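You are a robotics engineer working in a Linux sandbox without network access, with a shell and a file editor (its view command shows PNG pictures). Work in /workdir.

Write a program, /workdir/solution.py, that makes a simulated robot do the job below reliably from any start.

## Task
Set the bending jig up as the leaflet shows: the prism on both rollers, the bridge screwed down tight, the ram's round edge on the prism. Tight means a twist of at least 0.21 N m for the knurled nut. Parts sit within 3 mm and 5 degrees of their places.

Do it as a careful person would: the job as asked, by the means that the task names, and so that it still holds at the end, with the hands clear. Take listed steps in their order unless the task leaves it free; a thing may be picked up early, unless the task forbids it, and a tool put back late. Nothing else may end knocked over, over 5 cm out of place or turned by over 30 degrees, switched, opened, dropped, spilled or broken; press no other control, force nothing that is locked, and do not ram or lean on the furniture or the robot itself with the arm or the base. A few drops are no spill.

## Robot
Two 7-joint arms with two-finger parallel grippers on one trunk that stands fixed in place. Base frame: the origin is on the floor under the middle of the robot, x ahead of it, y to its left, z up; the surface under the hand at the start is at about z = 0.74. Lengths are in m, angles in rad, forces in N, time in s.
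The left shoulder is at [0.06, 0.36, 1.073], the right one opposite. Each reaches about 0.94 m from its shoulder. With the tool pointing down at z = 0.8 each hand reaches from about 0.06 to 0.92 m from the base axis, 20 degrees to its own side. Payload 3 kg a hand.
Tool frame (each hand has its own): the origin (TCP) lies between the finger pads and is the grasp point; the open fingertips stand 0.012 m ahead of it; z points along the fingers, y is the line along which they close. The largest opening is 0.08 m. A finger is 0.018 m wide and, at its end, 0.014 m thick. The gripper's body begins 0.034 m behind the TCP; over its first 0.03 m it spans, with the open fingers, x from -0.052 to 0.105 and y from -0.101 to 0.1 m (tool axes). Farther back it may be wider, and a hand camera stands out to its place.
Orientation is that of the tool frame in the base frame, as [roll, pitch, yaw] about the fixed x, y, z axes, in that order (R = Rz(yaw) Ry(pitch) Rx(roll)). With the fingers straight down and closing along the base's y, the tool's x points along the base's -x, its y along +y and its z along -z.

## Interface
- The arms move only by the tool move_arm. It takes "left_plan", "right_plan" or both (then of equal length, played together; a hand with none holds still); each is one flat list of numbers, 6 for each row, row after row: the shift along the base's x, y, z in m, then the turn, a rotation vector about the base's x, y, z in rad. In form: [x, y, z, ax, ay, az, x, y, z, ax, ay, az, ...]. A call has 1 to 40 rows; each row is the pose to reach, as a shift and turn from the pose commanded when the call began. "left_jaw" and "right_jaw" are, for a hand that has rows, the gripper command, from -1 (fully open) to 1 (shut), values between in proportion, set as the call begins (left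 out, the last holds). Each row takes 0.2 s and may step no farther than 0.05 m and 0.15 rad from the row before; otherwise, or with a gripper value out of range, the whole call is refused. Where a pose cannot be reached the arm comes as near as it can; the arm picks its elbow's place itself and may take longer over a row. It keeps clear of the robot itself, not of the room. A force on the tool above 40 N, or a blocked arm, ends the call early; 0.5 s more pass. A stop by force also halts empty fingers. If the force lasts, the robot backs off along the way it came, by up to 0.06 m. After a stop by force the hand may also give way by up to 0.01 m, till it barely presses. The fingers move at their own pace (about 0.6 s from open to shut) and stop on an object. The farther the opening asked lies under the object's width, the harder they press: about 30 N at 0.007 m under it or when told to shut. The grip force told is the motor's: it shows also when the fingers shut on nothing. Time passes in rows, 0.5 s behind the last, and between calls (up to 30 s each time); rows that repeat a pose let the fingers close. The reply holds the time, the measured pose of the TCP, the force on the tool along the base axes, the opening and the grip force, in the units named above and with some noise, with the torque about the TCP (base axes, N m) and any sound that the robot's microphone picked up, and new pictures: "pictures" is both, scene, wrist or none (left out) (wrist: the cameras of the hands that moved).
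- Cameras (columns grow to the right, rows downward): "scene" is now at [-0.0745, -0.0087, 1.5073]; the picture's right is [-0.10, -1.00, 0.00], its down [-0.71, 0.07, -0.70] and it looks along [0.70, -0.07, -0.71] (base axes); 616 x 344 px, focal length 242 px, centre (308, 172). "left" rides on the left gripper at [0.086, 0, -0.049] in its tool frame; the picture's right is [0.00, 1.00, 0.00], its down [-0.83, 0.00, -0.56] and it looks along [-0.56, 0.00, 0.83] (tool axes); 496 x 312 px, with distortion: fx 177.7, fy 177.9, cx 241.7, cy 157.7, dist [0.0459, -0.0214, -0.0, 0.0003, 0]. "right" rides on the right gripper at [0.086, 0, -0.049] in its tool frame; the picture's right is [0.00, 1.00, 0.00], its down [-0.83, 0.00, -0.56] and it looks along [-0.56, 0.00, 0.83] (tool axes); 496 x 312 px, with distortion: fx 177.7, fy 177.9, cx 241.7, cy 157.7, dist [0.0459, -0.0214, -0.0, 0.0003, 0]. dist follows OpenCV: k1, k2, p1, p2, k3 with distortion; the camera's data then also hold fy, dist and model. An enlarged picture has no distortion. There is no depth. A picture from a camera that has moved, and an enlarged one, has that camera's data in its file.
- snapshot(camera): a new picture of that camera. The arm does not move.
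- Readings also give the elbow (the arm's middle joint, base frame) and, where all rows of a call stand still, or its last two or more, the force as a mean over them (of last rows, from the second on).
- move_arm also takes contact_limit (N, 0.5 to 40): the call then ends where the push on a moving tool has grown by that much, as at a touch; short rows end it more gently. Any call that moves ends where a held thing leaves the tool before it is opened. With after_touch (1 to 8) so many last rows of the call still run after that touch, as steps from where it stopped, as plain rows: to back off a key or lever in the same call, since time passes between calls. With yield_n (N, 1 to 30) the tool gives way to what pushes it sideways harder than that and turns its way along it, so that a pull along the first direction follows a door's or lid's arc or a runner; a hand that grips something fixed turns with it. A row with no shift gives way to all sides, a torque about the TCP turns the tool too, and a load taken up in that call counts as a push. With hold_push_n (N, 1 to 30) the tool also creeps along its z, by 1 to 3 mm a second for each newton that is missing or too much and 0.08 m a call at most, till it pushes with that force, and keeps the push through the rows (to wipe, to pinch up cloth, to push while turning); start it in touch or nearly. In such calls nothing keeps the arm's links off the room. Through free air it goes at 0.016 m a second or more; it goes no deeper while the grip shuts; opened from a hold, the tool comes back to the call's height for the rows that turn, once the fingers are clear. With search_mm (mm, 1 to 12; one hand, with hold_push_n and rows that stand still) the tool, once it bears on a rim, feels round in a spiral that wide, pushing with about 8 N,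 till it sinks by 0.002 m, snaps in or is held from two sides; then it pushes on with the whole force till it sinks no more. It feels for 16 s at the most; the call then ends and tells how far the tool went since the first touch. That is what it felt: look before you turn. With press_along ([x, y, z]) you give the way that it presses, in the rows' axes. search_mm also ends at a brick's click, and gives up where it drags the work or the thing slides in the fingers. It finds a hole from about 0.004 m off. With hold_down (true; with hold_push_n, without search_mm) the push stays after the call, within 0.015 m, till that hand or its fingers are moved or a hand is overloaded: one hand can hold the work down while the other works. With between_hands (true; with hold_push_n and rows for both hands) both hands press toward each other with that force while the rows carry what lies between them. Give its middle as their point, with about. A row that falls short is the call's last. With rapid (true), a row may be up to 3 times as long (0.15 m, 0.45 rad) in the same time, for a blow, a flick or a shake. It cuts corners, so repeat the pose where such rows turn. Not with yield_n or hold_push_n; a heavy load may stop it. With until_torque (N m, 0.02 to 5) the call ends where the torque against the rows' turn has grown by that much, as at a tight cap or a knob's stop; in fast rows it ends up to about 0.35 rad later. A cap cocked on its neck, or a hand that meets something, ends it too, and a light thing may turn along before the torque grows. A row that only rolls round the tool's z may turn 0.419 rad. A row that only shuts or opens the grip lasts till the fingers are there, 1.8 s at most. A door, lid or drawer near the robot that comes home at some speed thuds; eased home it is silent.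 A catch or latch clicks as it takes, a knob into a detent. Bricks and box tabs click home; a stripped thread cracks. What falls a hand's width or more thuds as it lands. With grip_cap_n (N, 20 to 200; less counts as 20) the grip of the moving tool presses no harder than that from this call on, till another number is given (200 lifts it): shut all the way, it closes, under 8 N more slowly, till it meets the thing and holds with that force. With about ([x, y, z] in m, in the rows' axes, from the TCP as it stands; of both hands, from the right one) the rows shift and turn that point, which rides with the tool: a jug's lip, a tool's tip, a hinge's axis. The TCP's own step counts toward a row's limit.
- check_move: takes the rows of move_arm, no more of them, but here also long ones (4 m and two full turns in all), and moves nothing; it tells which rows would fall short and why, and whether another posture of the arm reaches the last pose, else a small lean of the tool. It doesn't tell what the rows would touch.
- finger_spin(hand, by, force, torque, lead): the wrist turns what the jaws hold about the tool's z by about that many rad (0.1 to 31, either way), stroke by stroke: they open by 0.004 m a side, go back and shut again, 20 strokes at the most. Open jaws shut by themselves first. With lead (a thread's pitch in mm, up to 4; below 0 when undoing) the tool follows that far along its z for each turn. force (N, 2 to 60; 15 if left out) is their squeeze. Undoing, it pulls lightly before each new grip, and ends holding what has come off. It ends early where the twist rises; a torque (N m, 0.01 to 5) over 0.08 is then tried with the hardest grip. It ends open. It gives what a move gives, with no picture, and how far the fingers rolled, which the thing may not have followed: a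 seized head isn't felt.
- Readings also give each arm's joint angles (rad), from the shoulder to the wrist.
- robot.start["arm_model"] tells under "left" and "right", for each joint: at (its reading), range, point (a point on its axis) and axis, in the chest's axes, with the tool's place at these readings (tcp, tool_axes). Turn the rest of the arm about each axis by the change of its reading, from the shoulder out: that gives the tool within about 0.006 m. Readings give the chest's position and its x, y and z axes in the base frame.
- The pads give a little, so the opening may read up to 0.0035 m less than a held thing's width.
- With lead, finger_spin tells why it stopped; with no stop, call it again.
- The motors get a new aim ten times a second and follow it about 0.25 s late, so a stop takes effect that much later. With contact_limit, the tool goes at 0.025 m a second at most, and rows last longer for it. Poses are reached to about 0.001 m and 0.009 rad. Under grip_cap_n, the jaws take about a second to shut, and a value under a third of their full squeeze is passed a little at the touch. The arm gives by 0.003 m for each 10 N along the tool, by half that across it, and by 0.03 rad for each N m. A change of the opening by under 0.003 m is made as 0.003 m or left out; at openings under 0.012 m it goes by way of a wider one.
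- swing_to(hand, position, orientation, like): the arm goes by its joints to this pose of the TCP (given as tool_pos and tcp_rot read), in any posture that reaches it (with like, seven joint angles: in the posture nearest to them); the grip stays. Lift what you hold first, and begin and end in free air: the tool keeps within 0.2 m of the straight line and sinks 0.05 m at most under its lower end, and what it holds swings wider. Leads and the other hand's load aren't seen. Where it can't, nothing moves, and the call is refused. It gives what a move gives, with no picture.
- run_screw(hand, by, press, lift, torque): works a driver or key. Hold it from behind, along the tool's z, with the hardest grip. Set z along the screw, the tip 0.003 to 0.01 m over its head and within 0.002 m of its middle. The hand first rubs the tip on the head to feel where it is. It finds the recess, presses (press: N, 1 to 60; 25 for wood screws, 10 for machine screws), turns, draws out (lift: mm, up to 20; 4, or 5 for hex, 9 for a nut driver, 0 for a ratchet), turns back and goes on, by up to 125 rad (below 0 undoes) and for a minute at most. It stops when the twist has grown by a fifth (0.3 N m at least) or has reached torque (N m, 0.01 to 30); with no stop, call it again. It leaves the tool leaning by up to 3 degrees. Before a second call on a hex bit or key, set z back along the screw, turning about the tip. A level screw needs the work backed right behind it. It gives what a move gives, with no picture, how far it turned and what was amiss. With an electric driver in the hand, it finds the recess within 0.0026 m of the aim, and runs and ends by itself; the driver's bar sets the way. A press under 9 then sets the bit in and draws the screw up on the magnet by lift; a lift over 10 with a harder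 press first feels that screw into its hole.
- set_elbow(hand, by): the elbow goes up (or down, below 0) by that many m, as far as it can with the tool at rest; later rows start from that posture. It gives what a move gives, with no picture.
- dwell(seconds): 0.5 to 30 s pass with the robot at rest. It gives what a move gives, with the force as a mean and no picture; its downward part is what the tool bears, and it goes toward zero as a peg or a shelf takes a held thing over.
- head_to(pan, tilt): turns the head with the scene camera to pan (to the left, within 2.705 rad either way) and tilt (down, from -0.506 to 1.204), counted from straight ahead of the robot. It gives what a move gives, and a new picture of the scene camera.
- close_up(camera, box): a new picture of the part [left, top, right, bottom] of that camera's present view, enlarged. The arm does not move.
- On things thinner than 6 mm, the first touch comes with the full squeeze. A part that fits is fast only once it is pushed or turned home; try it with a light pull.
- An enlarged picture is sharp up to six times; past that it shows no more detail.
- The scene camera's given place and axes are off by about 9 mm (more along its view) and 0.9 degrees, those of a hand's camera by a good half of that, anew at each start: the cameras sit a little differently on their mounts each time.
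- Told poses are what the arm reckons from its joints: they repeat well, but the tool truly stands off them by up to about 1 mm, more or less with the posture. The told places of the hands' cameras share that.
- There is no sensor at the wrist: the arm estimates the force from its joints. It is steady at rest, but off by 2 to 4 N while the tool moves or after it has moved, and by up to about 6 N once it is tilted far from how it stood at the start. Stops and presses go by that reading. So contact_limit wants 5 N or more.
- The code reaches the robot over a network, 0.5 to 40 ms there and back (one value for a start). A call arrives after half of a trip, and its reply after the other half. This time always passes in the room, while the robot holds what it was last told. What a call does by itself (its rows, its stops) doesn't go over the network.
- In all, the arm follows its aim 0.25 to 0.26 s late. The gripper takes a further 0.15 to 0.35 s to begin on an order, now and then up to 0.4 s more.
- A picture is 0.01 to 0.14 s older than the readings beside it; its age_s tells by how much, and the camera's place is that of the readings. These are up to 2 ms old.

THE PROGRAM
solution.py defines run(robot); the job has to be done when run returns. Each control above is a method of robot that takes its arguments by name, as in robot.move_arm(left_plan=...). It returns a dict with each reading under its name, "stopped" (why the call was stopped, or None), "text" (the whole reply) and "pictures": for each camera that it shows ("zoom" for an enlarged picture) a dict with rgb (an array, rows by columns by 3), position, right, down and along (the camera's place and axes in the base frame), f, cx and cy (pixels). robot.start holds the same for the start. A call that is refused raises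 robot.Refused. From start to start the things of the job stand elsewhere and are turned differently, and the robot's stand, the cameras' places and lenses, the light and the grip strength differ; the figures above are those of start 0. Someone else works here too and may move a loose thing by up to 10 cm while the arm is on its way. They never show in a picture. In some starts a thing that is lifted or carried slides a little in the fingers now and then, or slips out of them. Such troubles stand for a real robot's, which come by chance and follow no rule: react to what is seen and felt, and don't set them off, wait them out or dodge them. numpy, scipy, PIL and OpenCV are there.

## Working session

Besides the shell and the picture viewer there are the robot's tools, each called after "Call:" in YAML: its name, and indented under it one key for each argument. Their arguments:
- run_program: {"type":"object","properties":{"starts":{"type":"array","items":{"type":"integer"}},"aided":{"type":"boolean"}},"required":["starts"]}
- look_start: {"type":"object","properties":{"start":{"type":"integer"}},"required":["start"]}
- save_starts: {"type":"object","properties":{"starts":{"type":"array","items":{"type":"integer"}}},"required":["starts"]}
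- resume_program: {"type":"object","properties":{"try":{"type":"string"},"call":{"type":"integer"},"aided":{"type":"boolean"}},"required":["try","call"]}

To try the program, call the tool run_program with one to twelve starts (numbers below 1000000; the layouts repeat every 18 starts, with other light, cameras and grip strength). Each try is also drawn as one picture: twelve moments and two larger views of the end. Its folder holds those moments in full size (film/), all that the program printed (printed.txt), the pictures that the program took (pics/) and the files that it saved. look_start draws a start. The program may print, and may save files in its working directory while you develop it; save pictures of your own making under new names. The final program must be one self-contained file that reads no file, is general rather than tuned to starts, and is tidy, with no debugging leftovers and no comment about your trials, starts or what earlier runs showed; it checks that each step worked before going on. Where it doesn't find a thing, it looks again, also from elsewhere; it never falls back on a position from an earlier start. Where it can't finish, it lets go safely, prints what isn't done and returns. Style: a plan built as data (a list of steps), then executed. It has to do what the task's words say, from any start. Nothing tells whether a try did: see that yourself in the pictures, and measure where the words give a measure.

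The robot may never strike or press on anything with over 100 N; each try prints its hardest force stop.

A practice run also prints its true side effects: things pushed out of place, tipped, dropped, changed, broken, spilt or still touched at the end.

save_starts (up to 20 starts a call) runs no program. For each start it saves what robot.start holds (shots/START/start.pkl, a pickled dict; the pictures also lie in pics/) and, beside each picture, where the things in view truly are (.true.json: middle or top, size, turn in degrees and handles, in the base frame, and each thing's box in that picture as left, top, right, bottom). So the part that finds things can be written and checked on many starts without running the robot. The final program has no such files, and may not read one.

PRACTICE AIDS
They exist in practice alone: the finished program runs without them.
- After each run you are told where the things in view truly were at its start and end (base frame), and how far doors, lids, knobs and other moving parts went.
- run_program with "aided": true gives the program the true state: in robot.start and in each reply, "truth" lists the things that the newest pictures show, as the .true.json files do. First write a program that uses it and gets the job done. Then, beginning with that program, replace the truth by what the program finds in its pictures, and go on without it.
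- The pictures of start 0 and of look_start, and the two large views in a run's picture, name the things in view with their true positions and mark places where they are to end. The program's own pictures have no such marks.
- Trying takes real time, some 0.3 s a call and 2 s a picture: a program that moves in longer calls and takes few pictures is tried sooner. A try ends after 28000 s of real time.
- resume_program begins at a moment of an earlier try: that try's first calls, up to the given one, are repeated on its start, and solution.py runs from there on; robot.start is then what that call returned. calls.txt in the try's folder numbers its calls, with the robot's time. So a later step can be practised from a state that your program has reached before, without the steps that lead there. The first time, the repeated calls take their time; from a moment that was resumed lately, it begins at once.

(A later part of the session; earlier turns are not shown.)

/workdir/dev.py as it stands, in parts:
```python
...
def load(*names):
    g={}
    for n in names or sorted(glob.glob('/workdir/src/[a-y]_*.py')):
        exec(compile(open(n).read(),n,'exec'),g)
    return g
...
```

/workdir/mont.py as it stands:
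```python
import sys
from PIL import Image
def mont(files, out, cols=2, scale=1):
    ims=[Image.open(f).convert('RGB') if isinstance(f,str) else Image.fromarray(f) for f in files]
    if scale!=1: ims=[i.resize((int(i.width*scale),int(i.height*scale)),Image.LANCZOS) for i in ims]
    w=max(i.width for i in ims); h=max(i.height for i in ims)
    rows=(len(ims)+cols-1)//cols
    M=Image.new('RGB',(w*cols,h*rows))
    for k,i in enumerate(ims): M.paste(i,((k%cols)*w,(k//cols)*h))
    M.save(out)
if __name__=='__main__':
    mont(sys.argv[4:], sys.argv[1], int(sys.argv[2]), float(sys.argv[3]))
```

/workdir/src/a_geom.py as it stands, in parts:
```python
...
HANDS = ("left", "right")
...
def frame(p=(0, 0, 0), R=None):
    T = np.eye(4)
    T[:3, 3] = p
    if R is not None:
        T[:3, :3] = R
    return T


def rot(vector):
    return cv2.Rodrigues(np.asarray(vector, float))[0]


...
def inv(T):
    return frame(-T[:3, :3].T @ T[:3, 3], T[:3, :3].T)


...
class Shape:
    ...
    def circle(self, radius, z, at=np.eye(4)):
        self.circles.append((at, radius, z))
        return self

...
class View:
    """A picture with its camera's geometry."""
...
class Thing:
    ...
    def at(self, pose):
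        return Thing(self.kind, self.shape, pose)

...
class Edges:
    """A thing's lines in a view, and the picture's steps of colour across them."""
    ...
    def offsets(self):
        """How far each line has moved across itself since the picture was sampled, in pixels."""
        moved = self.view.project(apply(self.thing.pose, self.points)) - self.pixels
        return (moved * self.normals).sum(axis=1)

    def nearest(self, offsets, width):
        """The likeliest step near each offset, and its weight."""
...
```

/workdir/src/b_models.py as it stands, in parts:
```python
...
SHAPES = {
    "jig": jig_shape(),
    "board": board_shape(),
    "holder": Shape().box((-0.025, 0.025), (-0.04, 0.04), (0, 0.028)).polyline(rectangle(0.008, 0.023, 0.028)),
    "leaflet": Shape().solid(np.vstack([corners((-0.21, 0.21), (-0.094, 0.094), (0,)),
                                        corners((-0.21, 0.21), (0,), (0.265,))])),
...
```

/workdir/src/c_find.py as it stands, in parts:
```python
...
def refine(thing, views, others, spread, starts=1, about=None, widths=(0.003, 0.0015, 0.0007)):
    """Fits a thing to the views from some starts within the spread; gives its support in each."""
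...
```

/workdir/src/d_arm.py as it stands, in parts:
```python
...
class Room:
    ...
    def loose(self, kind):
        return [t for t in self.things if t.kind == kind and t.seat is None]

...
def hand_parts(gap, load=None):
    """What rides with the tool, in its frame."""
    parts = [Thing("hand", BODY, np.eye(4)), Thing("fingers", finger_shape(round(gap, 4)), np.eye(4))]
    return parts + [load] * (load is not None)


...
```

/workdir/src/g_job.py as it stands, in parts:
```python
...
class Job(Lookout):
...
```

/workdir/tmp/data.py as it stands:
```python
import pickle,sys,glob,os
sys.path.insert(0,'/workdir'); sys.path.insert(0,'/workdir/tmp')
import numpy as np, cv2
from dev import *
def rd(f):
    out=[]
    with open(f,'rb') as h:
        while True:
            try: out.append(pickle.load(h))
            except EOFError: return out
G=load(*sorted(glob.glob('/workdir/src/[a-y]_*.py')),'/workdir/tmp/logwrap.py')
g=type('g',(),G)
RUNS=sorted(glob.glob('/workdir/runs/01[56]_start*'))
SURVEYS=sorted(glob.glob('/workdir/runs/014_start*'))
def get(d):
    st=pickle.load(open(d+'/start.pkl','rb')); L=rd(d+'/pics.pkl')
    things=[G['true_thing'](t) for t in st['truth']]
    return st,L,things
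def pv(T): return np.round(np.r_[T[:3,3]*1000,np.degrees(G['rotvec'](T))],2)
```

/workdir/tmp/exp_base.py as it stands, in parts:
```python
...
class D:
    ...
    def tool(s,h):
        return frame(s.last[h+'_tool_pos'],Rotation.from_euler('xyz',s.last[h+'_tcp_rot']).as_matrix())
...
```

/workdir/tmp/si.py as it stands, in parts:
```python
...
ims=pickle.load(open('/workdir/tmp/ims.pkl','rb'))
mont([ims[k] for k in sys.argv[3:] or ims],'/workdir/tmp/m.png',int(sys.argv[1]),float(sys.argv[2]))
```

```bash
cd /workdir; cut -c1-230 runs/017_start1/printed.txt | head -190
```

```text
   0    0 ===== find the things
   3    5 survey 
      jig [704.1, 40.3, 810.0] yaw 90 tilt 0 err [-3.9, 0.3, 0.0] tilt 0
      leaflet [988.3, 17.6, 872.5] yaw 85 tilt 0  
   9   17 calibrate [0.77 0.78 0.79] mount [0.4, 6.0, -2.6, -0.4, -0.0, -0.0] jig jig [707.3, 39.0, 810.0] yaw -90 tilt 0 err [-0.7, -1.0, 0.0] tilt 0 
  16   36 calibrate [0.82 0.77 0.8 ] mount [1.4, -2.1, 0.3, -0.0, 0.1, 0.0] jig jig [707.9, 39.9, 810.0] yaw -90 tilt 0 err [-0.1, -0.1, 0.0] tilt 0 
  18   46 calibrate [0.83] mount [0.1, -0.4, -1.0, 0.1, 0.0, 0.0] jig jig [707.9, 39.9, 810.0] yaw -90 tilt 0 err [-0.1, -0.1, 0.0] tilt 0 
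  19   46 survey 
      leaflet [991.5, 18.4, 872.5] yaw 85 tilt 0 
      board [689.5, 267.1, 750.0] yaw -90 tilt 0 err [-0.5, -0.9, 0.0] tilt 0
      holder [745.4, -249.6, 754.0] yaw 90 tilt 0 
      prism [817.2, -362.1, 760.0] yaw 148 tilt 0 err [0.2, 1.9, 0.0] tilt 0
      bridge [513.5, 126.5, 749.0] yaw 4 tilt 0 err [1.5, -0.5, 0.0] tilt 0
      ram [446.7, -128.4, 750.0] yaw -113 tilt 84 err [2.7, 1.6, 0.0] tilt 84
      nut [492.5, 231.5, 747.5] yaw 0 tilt 0 err [2.5, -0.5, 0.5] tilt 0
      nut [518.8, 336.0, 747.5] yaw 0 tilt 0 err [2.8, -1.0, 0.5] tilt 0
      roller [653.9, 298.7, 760.7] yaw 90 tilt 0 err [-1.1, -0.3, -0.3] tilt 90
      roller [652.6, 237.5, 760.7] yaw 90 tilt 0 err [-1.4, -0.5, -0.3] tilt 90 
  19   46 ===== lay the right roller in its saddle
  19   46 choose_grip left [654.3, 299.4, 769.2] yaw -0 lean 0 > [707.8, -10.1, 787.5] yaw -0 lean 0 op 30 {} 
  22   59  measure True [0.9] roller [653.1, 298.9, 760.7] yaw 89 tilt 0 err [-1.9, -0.1, -0.3] tilt 90 
  22   59 hover True 
  25   63  measure True [0.96, 0.95] roller [653.7, 298.9, 761.0] yaw 89 tilt 0 err [-1.3, -0.1, 0.0] tilt 90 
  29   67  measure_load [1.0] [-0.7, 0.1, 13.4, 127.1, 127.4, 0.1] err [-1.0, -0.3, -0.7] tilt 90 
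  29   67 take True gap 8.6 
  32   72   measure_load [0.92] [-0.3, 0.2, 13.0, -126.9, -127.4, 0.3] err [-1.3, -0.1, -0.5] tilt 90 
  32   72   measure_jig [0.88, 0.82] d [-0.6, -0.7, 0.7, 0.1, 0.1, -0.1] err [-1.5, -0.5, 0.7] tilt 0 tool [706.4, -10.2, 812.5] yaw -0 lean 0 
  34   74   measure_load [0.99] [-0.3, 0.2, 13.0, -126.9, -127.4, 0.2] err [-1.7, -0.2, -0.5] tilt 91 
  34   74   measure_jig [0.89, 0.76] d [-0.6, -0.9, 0.3, 0.2, 0.2, -0.0] err [-1.7, -0.6, 0.3] tilt 0 tool [706.0, -11.4, 800.5] yaw 0 lean 0 
  35   75  aim [705.7, -10.7, 787.2] yaw -0 lean 0 
   [37 t=78] STOP stopped in row 9 (left hand): the force on the tool changed by as much as was asked; the commanded pose now lies on the row's line, as far along as th
  37   78  move False {'contact_limit': 8.0} rows 9 at [706.3, -10.9, 787.8] yaw 0 lean 0 short 4.8 mm 0.01 F [0.2 0.1 1.1] T [-0.08  0.14  0.03] q [ 0.54  0.99 -0.02  1.27  0.01  0.88  0.52] 
  37   78 insert [706.3, -10.9, 787.8] yaw 0 lean 0 F [0.2 0.1 1.1] 
  42   83  measure_jig [0.83, 0.93] d [-0.2, -0.5, 0.3, 0.1, 0.1, -0.0] err [-1.3, -0.8, 0.3] tilt 0 tool [706.8, -11.0, 837.9] yaw 0 lean 0 
  42   83  misfit 1.4 mm 1.2 deg [-0.1  0.1  1.4] sup [0.96, 0.86] 
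  42   83 inspect True 
  42   83 ===== lay the left roller in its saddle
  42   83 choose_grip left [653.4, 238.1, 769.2] yaw -1 lean 0 > [707.0, 89.2, 787.8] yaw -0 lean 0 op 30 {} 
  45   87  measure True [0.9] roller [652.1, 239.6, 760.7] yaw 89 tilt 0 err [-1.9, -0.4, -0.3] tilt 90 
  45   87 hover True 
  48   91  measure True [0.97, 0.98] roller [652.3, 239.6, 760.8] yaw 89 tilt 0 err [-1.7, -0.4, -0.2] tilt 90 
  52   95  measure_load [1.0] [-1.0, 0.1, 13.6, 127.1, 127.4, 0.1] err [-1.3, -0.4, -0.1] tilt 90 
  52   95 take True gap 8.6 
  55   98   measure_load [0.94] [-0.7, 0.2, 13.3, -127.0, -127.5, 0.2] err [-1.5, -0.1, -0.1] tilt 90 
  55   98   measure_jig [0.91, 0.8] d [-0.4, -1.0, 0.5, 0.1, -0.1, 0.0] err [-1.8, -0.5, 0.5] tilt 0 tool [706.8, 88.7, 812.1] yaw -0 lean 0 
  57  100   measure_load [1.0] [-0.5, 0.2, 13.1, -126.9, -127.4, 0.3] err [-1.9, -0.0, 0.4] tilt 91 
  57  100   measure_jig [0.89, 0.8] d [-0.4, -1.1, 0.4, 0.1, -0.1, 0.1] err [-1.9, -0.5, 0.4] tilt 0 tool [705.6, 89.8, 800.5] yaw -0 lean 0 
  58  100  aim [705.8, 89.3, 787.5] yaw -0 lean 0 
  60  104 insert [706.4, 89.1, 787.9] yaw 0 lean 0 F [-0.1  1.6  7.1] 
  65  108  measure_jig [0.77, 0.94] d [-0.5, -1.2, 0.6, 0.1, -0.1, 0.0] err [-1.9, -0.4, 0.6] tilt 0 tool [705.5, 89.2, 833.9] yaw -0 lean 0 
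  65  108  misfit 1.3 mm 1.3 deg [-0.2 -0.3  1.3] sup [1.0, 0.78] 
  65  108 inspect True 
  65  108 ===== lay the prism on the rollers
  65  108 choose_grip right [790.9, -345.7, 768.0] yaw -32 lean 0 > [705.9, 8.6, 812.6] yaw 90 lean 0 op 60 {} 
  69  118  measure True [0.92] prism [817.4, -363.7, 759.6] yaw 148 tilt 0 err [0.4, 0.3, -0.4] tilt 0 
  69  118 hover True 
  72  122  measure True [0.99, 0.88] prism [817.7, -363.9, 759.3] yaw 148 tilt 0 err [0.7, 0.1, -0.7] tilt 0 
  76  127  measure_load [0.83] [-31.6, 0.1, 28.5, -180.0, 0.1, 0.3] err [0.4, 0.7, -0.6] tilt 0 
  76  127 take True gap 39.9 
  79  134   measure_load [0.84] [-31.5, 0.1, 28.5, -180.0, 0.1, 0.4] err [-0.1, 0.2, -1.4] tilt 1 
  79  134   measure_jig [0.76, 0.82] d [0.2, 0.1, 0.0, -0.1, 0.0, 0.0] err [0.1, -0.4, 0.0] tilt 0 tool [707.7, 8.5, 839.9] yaw 90 lean 1 
  81  135   measure_load [0.83] [-31.5, 0.1, 28.5, -180.0, 0.2, 0.3] err [-0.4, 0.7, -1.5] tilt 0 
  81  135   measure_jig [0.87, 0.88] d [0.1, 0.0, 0.2, -0.1, 0.0, 0.0] err [-0.0, -0.2, 0.2] tilt 0 tool [707.7, 8.1, 828.8] yaw 90 lean 0 
  82  136  aim [708.0, 8.2, 812.6] yaw 90 lean 0 
  84  139 insert [708.6, 8.6, 812.1] yaw 90 lean 0 F [-3.4 -1.4  3.6] 
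  89  144  measure_jig [0.9, 0.9] d [0.2, 0.1, 0.6, -0.0, 0.0, 0.0] err [0.0, -0.4, 0.6] tilt 0 tool [708.3, 7.7, 858.5] yaw 90 lean 0 
  89  144  misfit 0.7 mm 0.1 deg [ 0.4  0.4 -0.4] sup [0.94, 0.94] 
  89  144 inspect True 
  89  144 ===== set the bridge on the posts
  89  144 choose_grip left [511.8, 127.2, 756.0] yaw -87 lean 0 > [708.1, 39.6, 860.9] yaw -0 lean 0 op 52 {} 
  93  154  measure True [0.89] bridge [511.2, 127.4, 748.7] yaw 3 tilt 0 err [-0.8, 0.4, -0.3] tilt 0 
  93  154 hover True 
  96  159  measure True [0.88, 0.93] bridge [511.1, 127.3, 748.4] yaw 3 tilt 0 err [-0.9, 0.3, -0.6] tilt 0 
 100  163  measure_load [0.88] [-0.1, 0.1, 16.8, -127.3, -127.2, 0.0] err [-1.2, 0.4, -0.5] tilt 0 
 100  163 take True gap 31.7 
 103  167   measure_load [0.87] [-0.0, 0.1, 16.8, -127.3, -127.2, 0.1] err [-0.9, -0.1, -0.6] tilt 0 
 103  167   measure_jig [0.78, 0.81] d [-0.4, -0.3, -0.0, 0.0, -0.0, -0.0] err [-1.0, -0.6, -0.0] tilt 0 tool [707.0, 38.8, 914.2] yaw -0 lean 0 
 105  169   measure_load [0.92] [0.0, 0.2, 16.8, -127.3, -127.1, 0.1] err [-1.0, -0.8, -0.6] tilt 1 
 105  169   measure_jig [0.78, 0.75] d [-0.4, -0.1, 0.0, 0.0, -0.0, 0.0] err [-0.8, -0.6, 0.0] tilt 0 tool [707.0, 39.0, 902.2] yaw -0 lean 0 
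 106  170  aim [707.2, 39.2, 861.2] yaw -0 lean 0 
   [108 t=176] STOP stopped in row 23 (left hand): the force on the tool changed by as much as was asked; the commanded pose now lies on the row's line, as far along as t
 108  176  move False {'contact_limit': 8.0} rows 23 at [707.2, 39.2, 861.0] yaw -0 lean 0 short 4.2 mm 0.01 F [-0.6 -0.5  1.1] T [ 0.1  -0.07 -0.07] q [ 0.67  0.8  -0.27  1.45  0.24  0.92  0.33] 
 108  176 insert [707.2, 39.2, 861.0] yaw -0 lean 0 F [-0.6 -0.5  1.1] 
 113  180  measure_jig [0.77, 0.71] d [-0.6, -0.6, 0.1, 0.0, -0.0, 0.0] err [-1.4, -0.4, 0.1] tilt 0 tool [707.5, 39.6, 911.1] yaw -0 lean 0 
 113  180  misfit 0.5 mm 0.3 deg [ 0.3 -0.2 -0.3] sup [0.91, 0.91] 
 113  180 inspect True 
 113  180 ===== set a nut on the far post
 113  180 choose_grip left [518.8, 336.0, 755.0] yaw 0 lean 0 > [754.6, 39.3, 885.6] yaw -30 lean 0 op 48 {} 
 116  184  measure True [0.98] nut [515.1, 336.5, 746.9] yaw 5 tilt 0 err [-0.9, -0.5, -0.1] tilt 0 
 116  184 hover True 
 119  192  measure True [0.97, 0.98] nut [515.0, 336.6, 747.1] yaw 7 tilt 0 err [-1.0, -0.4, 0.1] tilt 0 
 123  196  measure_load [0.97] [-0.1, 0.1, 14.4, 0.0, -179.7, 0.0] err [-1.0, -0.3, 0.1] tilt 0 
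 123  196 take True gap 27.3 
 126  199   measure_load [0.96] [-0.3, 0.1, 14.5, 0.0, -179.7, 0.1] err [-1.3, -0.8, -0.8] tilt 0 
 126  199   measure_jig [0.89, 0.8] d [-1.0, -0.9, -0.3, 0.0, -0.0, 0.0] err [-1.6, 0.0, -0.3] tilt 0 tool [754.4, 38.2, 910.3] yaw -30 lean 0 
 128  201   measure_load [0.97] [-0.2, 0.2, 14.5, 0.0, -179.7, 0.2] err [-0.9, -0.4, -0.1] tilt 1 
 128  201   measure_jig [1.0, 0.71] d [-0.7, -0.6, -0.1, 0.0, 0.0, 0.0] err [-1.3, -0.3, -0.1] tilt 0 tool [754.8, 40.7, 899.9] yaw -31 lean 0 
 130  202   measure_load [0.92] [-0.3, 0.2, 14.5, 0.0, -179.8, 0.2] err [-1.0, -0.9, -0.3] tilt 1 
 130  202   measure_jig [1.0, 0.71] d [-0.8, -0.6, -0.1, 0.0, 0.0, 0.0] err [-1.3, -0.2, -0.1] tilt 0 tool [754.6, 39.2, 899.7] yaw -30 lean 0 
 131  203  aim [754.3, 39.6, 885.0] yaw -30 lean 0 
   [133 t=206] STOP stopped in row 9 (left hand): the force on the tool changed by as much as was asked; the commanded pose now lies on the row's line, as far along as th
 133  206  move False {'contact_limit': 8.0} rows 10 at [754.9, 39.4, 884.7] yaw -30 lean 0 short 4.1 mm 0.00 F [1.2 0.3 2.2] T [-0.06  0.1   0.  ] q [ 0.57  0.92 -0.21  1.15  0.19  1.08 -0.18] 
 133  206 insert [754.9, 39.4, 884.7] yaw -30 lean 0 F [1.2 0.3 2.2] 
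 138  211  measure_jig [0.74, 1.0] d [-0.3, -0.2, 0.1, 0.0, -0.0, 0.0] err [-0.9, -0.7, 0.1] tilt 0 tool [754.6, 39.0, 935.3] yaw -30 lean 0 
 138  211  misfit 1.2 mm 0.7 deg [ 0.1  0.1 -1.2] sup [0.95, 0.97] 
 138  211 inspect True 
 138  211 ===== screw the far nut tight
 138  211 choose_stance left [-30.   0.] 
 141  213 measure_jig [0.73, 1.0] d [-0.7, -0.4, -0.0, -0.0, 0.0, 0.0] err [-1.0, -0.3, -0.0] tilt 0 tool [755.3, 39.4, 914.0] yaw -30 lean 0 
 146  231 move True {'until_torque': 0.25} rows 37 at [755.1, 39.6, 877.8] yaw 160 lean 0 short 1.0 mm 0.00 F [ 0.  -0.8  0.1] T [-0.04 -0.14  0.06] q [ 0.25  0.95  0.29  1.14 -0.26  1.09 -2.95] 
 151  251 move True {'until_torque': 0.25} rows 37 at [754.9, 39.7, 877.9] yaw 160 lean 0 short 0.9 mm 0.01 F [-0.3 -0.9  0.3] T [ 0.06 -0.1  -0.06] q [ 0.24  0.95  0.3   1.14 -0.27  1.09 -2.94] 
 156  271 move True {'until_torque': 0.25} rows 37 at [755.2, 39.4, 878.3] yaw 160 lean 0 short 0.5 mm 0.00 F [ 0.1  0.  -2.2] T [-0.14 -0.06 -0.03] q [ 0.24  0.95  0.3   1.14 -0.27  1.09 -2.94] 
 161  291 move True {'until_torque': 0.25} rows 37 at [755.0, 39.3, 877.9] yaw 160 lean 0 short 0.9 mm 0.00 F [-0.7 -0.1 -1.9] T [-0.15 -0.11 -0.02] q [ 0.24  0.95  0.31  1.14 -0.28  1.09 -2.94] 
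 166  316 move True {'until_torque': 0.25} rows 37 at [755.2, 39.5, 877.5] yaw 160 lean 0 short 1.3 mm 0.01 F [-0.3  0.1 -1. ] T [-0.11  0.   -0.02] q [ 0.25  0.94  0.28  1.15 -0.25  1.08 -2.95] 
 171  336 move True {'until_torque': 0.25} rows 37 at [755.0, 39.6, 877.6] yaw 160 lean 0 short 1.2 mm 0.00 F [-0.4 -0.2 -2. ] T [-0.1  -0.03 -0.02] q [ 0.24  0.95  0.3   1.14 -0.27  1.09 -2.95] 
 176  357 move True {'until_torque': 0.25} rows 37 at [754.8, 39.3, 878.1] yaw 160 lean 0 short 0.7 mm 0.01 F [-0.8  0.5 -1.1] T [-0.02  0.03 -0.13] q [ 0.26  0.94  0.27  1.14 -0.24  1.09 -2.96] 
   [181 t=375] STOP stopped in row 24 (left hand): the torque grew by the amount asked; the commanded pose is now the measured one
 181  375 move False {'until_torque': 0.25} rows 37 at [754.9, 39.4, 877.6] yaw -92 lean 0 short 1.2 mm 1.88 F [-2.5  1.6  1.1] T [-0.07 -0.24 -0.07] q [ 0.45  0.92 -0.03  1.15  0.02  1.07 -1.19] 
   [187 t=389] STOP stopped in row 3 (left hand): the torque grew by the amount asked; the commanded pose is now the measured one
 187  389 move False {'until_torque': 0.25} rows 37 at [754.8, 39.1, 878.7] yaw 76 lean 0 short 0.3 mm 1.46 F [0.1 0.  0.4] T [ 0.1   0.2  -0.04] q [ 0.73  0.98 -0.48  1.13  0.44  1.12  1.57] 
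   [193 t=398] STOP stopped in row 3 (left hand): the torque grew by the amount asked; the commanded pose is now the measured one
 193  398 move False {'until_torque': 0.25} rows 37 at [755.0, 40.1, 878.5] yaw 76 lean 0 short 0.8 mm 1.47 F [ 1.9 -1.   0.7] T [-0.03 -0.35  0.03] q [ 0.72  0.98 -0.46  1.14  0.43  1.12  1.57] 
 199  406  measure_jig [0.81, 1.0] d [-0.3, -0.8, -0.2, 0.0, 0.0, -0.0] err [-1.5, -0.7, -0.2] tilt 0 tool [754.9, 38.7, 919.1] yaw 9 lean 0 
 199  406  misfit 0.3 mm 1.0 deg [0.3 0.  0.1] sup [0.92, 0.98] 
 199  406 inspect True 
 199  406 ===== set a nut on the near post
 199  406 choose_grip left [487.8, 232.2, 755.0] yaw -15 lean 0 > [658.5, 39.6, 885.3] yaw -30 lean 0 op 48 {} 
 202  411  measure True [0.99] nut [488.6, 231.7, 746.9] yaw 4 tilt 0 err [-1.4, -0.3, -0.1] tilt 0 
 202  411 hover True 
 205  418  measure True [0.98, 0.98] nut [488.6, 231.8, 747.1] yaw 3 tilt 0 err [-1.4, -0.2, 0.1] tilt 0 
 209  422  measure_load [0.96] [-0.3, 0.2, 15.0, 23.5, 178.4, 0.0] err [-0.9, -0.5, -0.2] tilt 1 
 209  422 take True gap 27.1 
 212  425   measure_load [0.96] [-0.2, 0.2, 15.0, -23.5, -178.4, -0.1] err [-0.8, 0.3, -0.7] tilt 1 
 212  425   measure_jig [0.79, 0.71] d [-0.4, -0.2, 0.2, -0.0, -0.1, 0.0] err [-0.9, -0.5, 0.2] tilt 0 tool [658.9, 39.3, 911.8] yaw -31 lean 0 
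 214  426   measure_load [0.94] [-0.3, 0.1, 15.1, -23.5, -178.5, -0.2] err [-0.9, -0.7, -0.4] tilt 1 
 214  426   measure_jig [0.81, 0.7] d [-0.2, -0.3, 0.2, 0.0, -0.0, -0.0] err [-1.0, -0.8, 0.2] tilt 0 tool [658.8, 39.3, 900.2] yaw -30 lean 0 
 215  428  aim [658.6, 39.5, 885.8] yaw -30 lean 0 
   [217 t=431] STOP stopped in row 10 (left hand): the force on the tool changed by as much as was asked; the commanded pose now lies on the row's line, as far along as t
 217  431  move False {'contact_limit': 8.0} rows 10 at [658.4, 39.4, 885.2] yaw -31 lean 0 short 3.7 mm 0.00 F [-0.3 -1.4  1.3] T [ 0.15 -0.02  0.07] q [ 0.69  0.63 -0.23  1.68  0.17  0.86 -0.14] 
 217  431 insert [658.4, 39.4, 885.2] yaw -31 lean 0 F [-0.3 -1.4  1.3] 
 222  435  measure_jig [0.72, 0.82] d [-0.1, -0.1, 0.1, 0.0, -0.0, -0.0] err [-0.8, -0.9, 0.1] tilt 0 tool [658.4, 39.3, 935.0] yaw -30 lean 0 
 222  435  misfit 0.9 mm 0.9 deg [-0.2  0.3 -0.9] sup [0.9, 0.98] 
 222  435 inspect True 
 222  435 ===== screw the near nut tight
 222  435 choose_stance left [-30.   0.] 
 225  438 measure_jig [0.73, 0.88] d [-0.2, -0.3, 0.3, 0.0, -0.1, 0.0] err [-1.0, -0.8, 0.3] tilt 0 tool [659.9, 38.7, 913.7] yaw -30 lean 0 
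 230  455 move True {'until_torque': 0.25} rows 37 at [659.1, 39.4, 878.0] yaw 159 lean 0 short 1.1 mm 0.01 F [ 0.3 -1.1 -0.6] T [ 0.11 -0.07 -0.08] q [ 0.22  0.65  0.32  1.68 -0.26  0.86 -2.86] 
 235  475 move True {'until_torque': 0.25} rows 37 at [658.7, 39.5, 878.3] yaw 159 lean 0 short 0.8 mm 0.01 F [-0.4 -1.4 -1.8] T [-0.04 -0.03  0.02] q [ 0.22  0.65  0.32  1.68 -0.26  0.86 -2.85] 
 240  500 move True {'until_torque': 0.25} rows 37 at [659.3, 39.3, 877.9] yaw 160 lean 0 short 1.3 mm 0.01 F [ 0.   0.4 -2.6] T [-0.1  -0.05  0.  ] q [ 0.22  0.65  0.31  1.67 -0.25  0.86 -2.86] 
 245  521 move True {'until_torque': 0.25} rows 37 at [658.9, 39.5, 878.2] yaw 160 lean 0 short 0.9 mm 0.01 F [-0.5 -1.3 -2.5] T [ 0.09 -0.19  0.02] q [ 0.22  0.65  0.31  1.67 -0.26  0.86 -2.86] 
 250  544 move True {'until_torque': 0.25} rows 37 at [659.4, 39.4, 878.0] yaw 160 lean 0 short 1.2 mm 0.00 F [-0.8 -0.6 -1. ] T [ 0.02 -0.15 -0.02] q [ 0.2   0.65  0.33  1.67 -0.26  0.86 -2.85] 
 255  565 move True {'until_torque': 0.25} rows 37 at [659.2, 39.1, 877.9] yaw 160 lean 0 short 1.3 mm 0.00 F [-0.4 -0.4 -1.4] T [-0.01 -0.18  0.05] q [ 0.2   0.65  0.33  1.68 -0.26  0.86 -2.85] 
 260  585 move True {'until_torque': 0.25} rows 37 at [659.3, 39.3, 878.2] yaw 160 lean 0 short 1.0 mm 0.00 F [0.9 0.2 0.7] T [ 0.   -0.08 -0.16] q [ 0.22  0.65  0.31  1.67 -0.25  0.86 -2.86] 
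   [265 t=602] STOP stopped in row 24 (left hand): the torque grew by the amount asked; the commanded pose is now the measured one
 265  602 move False {'until_torque': 0.25} rows 37 at [658.9, 39.0, 878.1] yaw -92 lean 0 short 1.1 mm 1.90 F [-2.2  0.9  0.7] T [-0.05 -0.21 -0.19] q [ 0.5   0.62 -0.01  1.68  0.01  0.84 -1.11] 
   [271 t=615] STOP stopped in row 2 (left hand): the torque grew by the amount asked; the commanded pose is now the measured one
 271  615 move False {'until_torque': 0.25} rows 37 at [658.9, 39.8, 879.5] yaw 82 lean 0 short 0.5 mm 1.35 F [-2.2  0.9  2.6] T [-0.1   0.01 -0.23] q [ 0.95  0.7  -0.54  1.66  0.44  0.9   1.67] 
   [277 t=624] STOP stopped in row 3 (left hand): the torque grew by the amount asked; the commanded pose is now the measured one
 277  624 move False {'until_torque': 0.25} rows 37 at [659.0, 40.3, 879.0] yaw 81 lean 0 short 0.8 mm 1.38 F [-1.7 -0.4  0.8] T [-0.07 -0.27  0.01] q [ 0.93  0.7  -0.52  1.67  0.42  0.89  1.65] 
 283  631  measure_jig [0.76, 0.8] d [-0.2, -0.5, -0.4, 0.1, 0.0, -0.0] err [-1.3, -0.9, -0.4] tilt 0 tool [658.8, 39.3, 918.7] yaw 9 lean 0 
 283  631  misfit 0.3 mm 0.9 deg [ 0.1 -0.1  0.3] sup [0.92, 0.97] 
 283  631 inspect True 
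 283  631 ===== stand the ram on the prism
 283  631 choose_grip right [438.0, -148.8, 755.6] yaw 67 lean 0 > [706.6, 35.6, 888.2] yaw -90 lean 85 op 64 {} 
 287  640  measure True [0.73] ram [444.0, -130.3, 749.4] yaw -117 tilt 85 err [-0.0, -0.3, -0.6] tilt 84 
 287  640 hover True 
 290  645  measure True [0.75, 0.68] ram [444.3, -129.4, 749.0] yaw -117 tilt 84 err [0.3, 0.6, -1.0] tilt 84 
 294  650  measure_load [0.63] [-60.5, 0.3, 9.6, 133.2, -0.2, 120.9] err [-0.7, 0.2, -0.8] tilt 84 
 294  650 take True gap 43.9 
 297  658   measure_load [0.7] [-61.3, 0.2, 9.9, 133.2, -0.2, 121.0] err [0.5, 0.0, -1.7] tilt 0 
stand the ram on the prism: the jig doesn't show where it stood
 297  658 recover > 
 298  660  set_down > 
   [300 t=670] STOP stopped in row 14 (right hand): the force on the tool changed by as much as was asked; the commanded pose now lies on the row's line, as far along as 
 300  670   move False {'contact_limit': 8.0} rows 14 at [483.9, 23.7, 754.8] yaw 45 lean 0 short 3.6 mm 0.01 F [-0.3  0.  -3.9] T [ 0.   -0.08  0.05] q [ 0.34  0.68  0.36  2.07 -0.51  0.48  0.3 ] 
 303  675  set_down done 
 306  685  survey 
      roller [707.8, -10.1, 779.0] yaw -90 tilt 0 err [-0.2, -0.1, -1.0] tilt 90
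      roller [708.0, 89.9, 779.0] yaw -90 tilt 0 err [-0.0, -0.1, -1.0] tilt 90
      prism [707.9, 39.9, 804.0] yaw -90 tilt 0 err [-1.1, -0.1, -1.0] tilt 0
      bridge [707.9, 39.9, 853.3] yaw -90 tilt 0 err [-0.1, -0.1, -0.7] tilt 0
      nut [755.9, 39.8, 869.8] yaw -90 tilt 0 err [-0.1, -0.2, -0.2] tilt 0
      nut [659.9, 39.9, 869.8] yaw -90 tilt 0 err [-0.1, -0.1, -0.2] tilt 0
      board [689.8, 267.5, 750.0] yaw -91 tilt 0 err [-0.2, -1.5, 0.0] tilt 0
      holder [742.9, -249.2, 754.0] yaw 90 tilt 0 
      ram [500.5, 39.6, 750.0] yaw -135 tilt 84 err [0.5, -0.4, 0.0] tilt 84 
 306  685 recover done 
 306  685 ===== stand the ram on the prism
 306  685 choose_grip right [484.8, 23.9, 755.6] yaw 45 lean 0 > [707.9, 36.4, 888.6] yaw -90 lean 85 op 64 {} 
 309  693  measure True [0.78] ram [499.5, 39.3, 749.5] yaw -135 tilt 84 err [-0.5, -0.7, -0.5] tilt 84 
```

```bash
cd /workdir; cat dev.py | head -60; cat > tmp/pv.py <<'EOF'
# pv.py RUN n1 n2 ... : montage of program pictures by call number
from data import *
d=glob.glob('/workdir/runs/'+sys.argv[1]+'*')[0]; L={e['n']:e for e in rd(d+'/pics.pkl')}
ims=[]
for n in map(int,sys.argv[2:]):
    n=max(k for k in L if k<=n); im=np.ascontiguousarray(L[n]['pic']['rgb']); im=cv2.resize(im,(744,468),interpolation=cv2.INTER_AREA if im.shape[1]>744 else cv2.INTER_CUBIC)
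    cv2.putText(im,'%d %s %s'%(n,L[n]['cam'],L[n]['tag']),(5,20),0,0.6,(255,0,0),2); ims.append(im)
if len(ims)%2 and len(ims)>1: ims.append(ims[0]*0)
cv2.imwrite('/workdir/tmp/m.png',(np.vstack([np.hstack(ims[i:i+2]) for i in range(0,len(ims),2)]))[:,:,::-1])
EOF
cd tmp; python3 pv.py 017_start1 296 297 130 198
```

```text
import pickle,glob,sys,json
import numpy as np, cv2
from mont import mont
def load(*names):
    g={}
    for n in names or sorted(glob.glob('/workdir/src/[a-y]_*.py')):
        exec(compile(open(n).read(),n,'exec'),g)
    return g
def overlay(G,view,things,scale=2,screens=(),flip=True,col=(255,0,0),text=''):
    im=cv2.resize(view.rgb,None,fx=scale,fy=scale,interpolation=cv2.INTER_CUBIC)
    for t in things:
        e=G['Edges'](view,t,0.001,screens,spacing=3)
        for p in e.pixels:
            q=((p+0.5)*scale-0.5)
            im[int(round(q[1])),int(round(q[0]))]=col
            if scale>=1.5: cv2.circle(im,(int(q[0]*16),int(q[1]*16)),10,col,-1,cv2.LINE_AA,4)
    if flip: im=np.ascontiguousarray(im[::-1,::-1])
    cv2.putText(im,text,(5,15),0,0.5,(255,255,0),1)
    return im
from scipy.spatial import cKDTree
def dimfit(G,build,D,keys,T,V,F,widths=(.001,.001,.0007,.0005,.0003,.0003),extra=None):
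    g=type('g',(),G); mk=lambda d:build(type('d',(),d))
    T.shape=mk(D)
    for wd in widths:
        s=g.fit([(v,T,()) for v in V],F,(wd,wd)) if F else None
        obs=[]
        for v in V:
            e=g.Edges(v,T,3*wd,spacing=5)
            if not len(e.points): continue
            w,wt=e.nearest(np.zeros(len(e.points)),max(.8,wd/e.scale)); obs.append((v,e,w,wt))
        def res(shape):
            out=[]
            for v,e,w,wt in obs:
                eye=g.apply(g.inv(T.pose),v.pose[:3,3]); sol=shape.solids; shape.solids=[]
                P,W=shape.outline(eye,0.0003); shape.solids=sol; tree=cKDTree(P)
                if not hasattr(e,'T0'): e.T0=W[tree.query(e.points)[1]]
                _,idx=tree.query(e.points,k=6)
                idx=idx[np.arange(len(idx)),(np.abs((W[idx]*e.T0[:,None]).sum(2))>0.9).argmax(1)]
                q=P[idx]+W[idx]*((e.points-P[idx])*W[idx]).sum(1,keepdims=True)
                out.append(((v.project(g.apply(T.pose,q))-e.pixels)*e.normals).sum(1))
            return np.concatenate(out)
        r0=res(T.shape); Jm=np.column_stack([(res(mk({**D,k:D[k]+1e-4}))-r0)/1e-4 for k in keys])
        w=np.concatenate([o[2] for o in obs]); wt=np.concatenate([o[3] for o in obs])
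        dx=np.linalg.solve((Jm.T*wt)@Jm+1e6*np.eye(len(keys)),(Jm.T*wt)@(w-r0))
        for k,x in zip(keys,dx): D[k]+=x
        T.shape=mk(D)
    print(T.kind,{k:round(float(x)*1000,2) for k,x in D.items()},np.round([g.Edges(v,T,.001).support() for v in V],2),np.round(T.place,4),np.round(np.degrees(g.Rotation.from_matrix(T.pose[:3,:3]).as_euler('xyz')),2))
```

View /workdir/tmp/m.png

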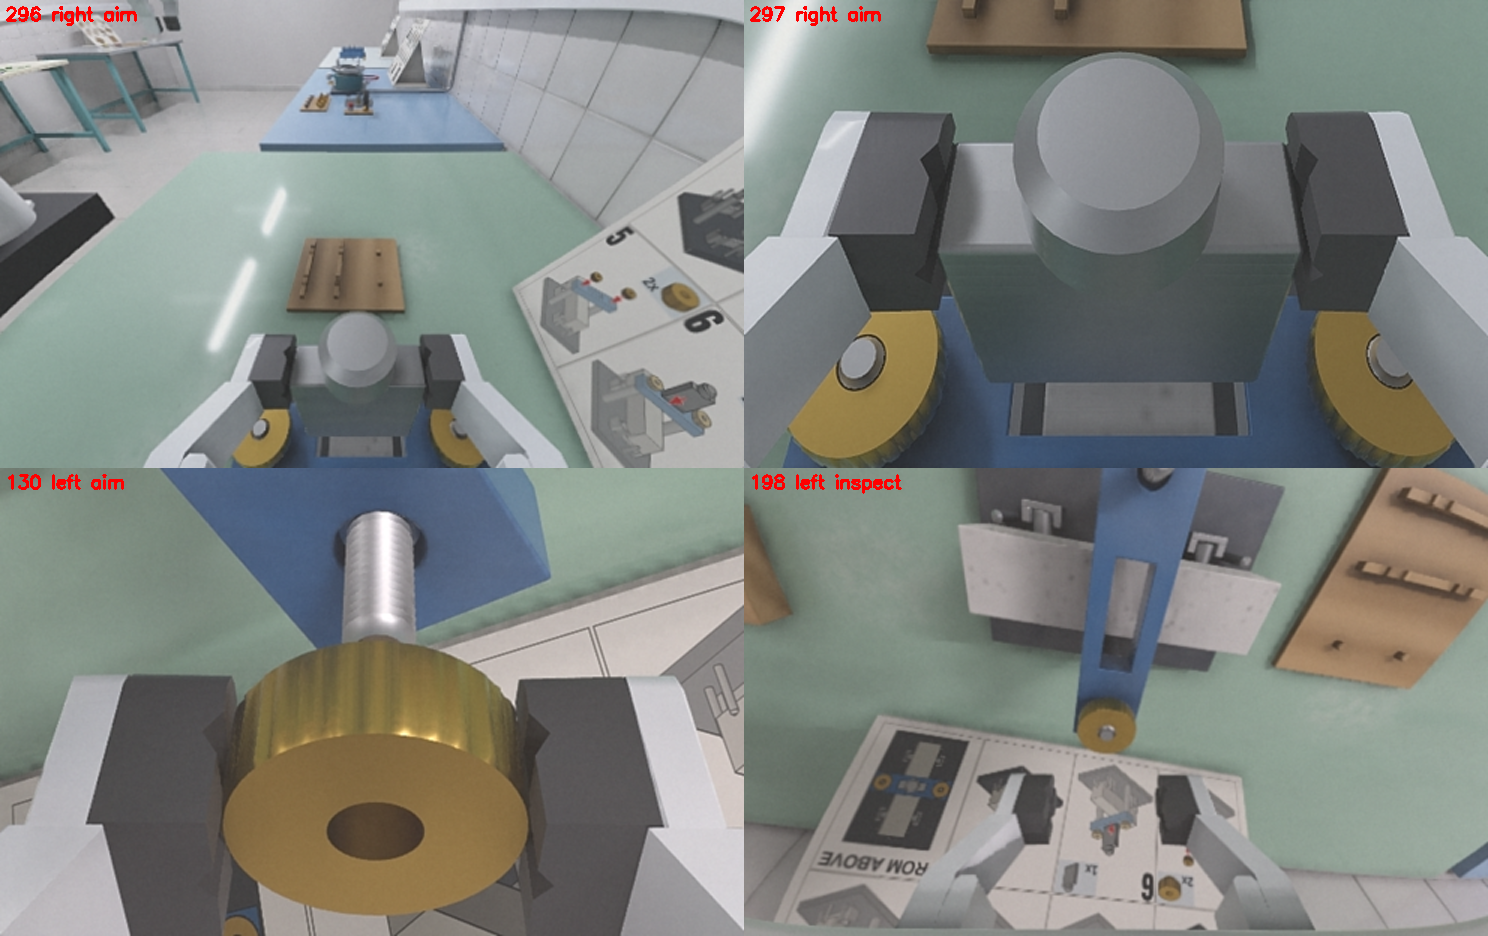

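```bash
cd /workdir; cat > tmp/rp.py <<'EOF'
# helpers to rebuild views/state from a traced run
from data import *
class Run:
    def __init__(s,name):
        s.d=glob.glob('/workdir/runs/'+name+'*')[0]; s.L={e['n']:e for e in rd(s.d+'/pics.pkl')}; s.start=pickle.load(open(s.d+'/start.pkl','rb'))
        R=type('R',(),dict(start=s.start)); s.job=g.Job(R)
    def state(s,n):
        f=[f for f in sorted(glob.glob(s.d+'/state_*.pkl')) if int(f[-7:-4])<n][-1]; S=pickle.load(open(f,'rb')); room=s.job.room; room.things=[]
        for k,p,seat in S[:-1]:
            t=g.Thing(k,g.SHAPES[k],p); t.seat=seat; room.things.append(t)
        room.jig=room.things[0] if room.things else None
        for a,(m,j) in zip(s.job.arms,S[-1]): a.camera.mount.pose=m; a.jig=j
        return room
    def view(s,n,gap=None):
        e=s.L[n]
        if e['cam']=='scene': return g.View(e['pic'],s.job.scene.mount)
        a=s.job.arms[g.HANDS.index(e['cam'])]; v=g.View(e['pic'],a.camera.mount); v.tool=v.told@g.inv(g.CAMERA); v.arm=a
        v.hand=[p.at(v.tool) for p in g.hand_parts(gap or 0.08)[1:]]; return v
def show(ims,cols=2,w=744):
    ims=[cv2.resize(i,(w,int(w*0.629)),interpolation=cv2.INTER_AREA) for i in ims]
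    while len(ims)%cols: ims.append(ims[0]*0)
    cv2.imwrite('/workdir/tmp/m.png',(np.vstack([np.hstack(ims[i:i+cols]) for i in range(0,len(ims),cols)]))[:,:,::-1])
def ov(v,things,screens=(),text=''):
    im=cv2.resize(v.rgb,None,fx=2,fy=2,interpolation=cv2.INTER_CUBIC)
    for t in things:
        e=g.Edges(v,t,0.001,list(screens)+v.hand,spacing=5)
        if not len(e.points): continue
        w=max(1.2,0.0005/e.scale); wh,wt=e.nearest(e.offsets(),w); ok=(wt>0)&(np.abs(wh)<w)
        for p,o in zip(e.pixels,ok):
            q=(p+.5)*2-.5; cv2.circle(im,(int(q[0]*16),int(q[1]*16)),24,(0,255,0) if o else (255,0,0),-1,cv2.LINE_AA,4)
    cv2.putText(im,str(text),(5,25),0,0.8,(255,255,0),2); return im
def T6(v): v=np.array(v,float); return g.frame(v[:3]/1000,g.rot(np.radians(v[3:])))
EOF
cd tmp; cat > t1.py <<'EOF'
from rp import *
r=Run('017_start1'); room=r.state(290); ram=room.loose('ram')[0]; ims=[]
for n in (287,290):
    v=r.view(n,.064); s=g.refine(ram,[v],[],g.ON_TABLE); ims.append(ov(v,[ram],text=s))
room.things.remove(ram)
for n in (294,297):
    v=r.view(n,.0439); ram.pose=v.tool@T6([-60.5, 0.3, 9.6, 133.2, -0.2, 120.9]); s=g.refine(ram,[v],[],(.003,.003,.003,.02,.02,.02),widths=(.002,)+g.FINE); print(pv(g.inv(v.tool)@ram.pose)); ims.append(ov(v,[ram]+(room.things if n==297 else []),room.things+[ram],text=s))
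show(ims)
EOF
python3 t1.py
```

```text
[-60.42   0.48   9.55 133.18  -0.55 120.85]
[-6.1580e+01  2.0000e-02  1.0000e+01 -1.3321e+02  1.2000e-01 -1.2104e+02]
```

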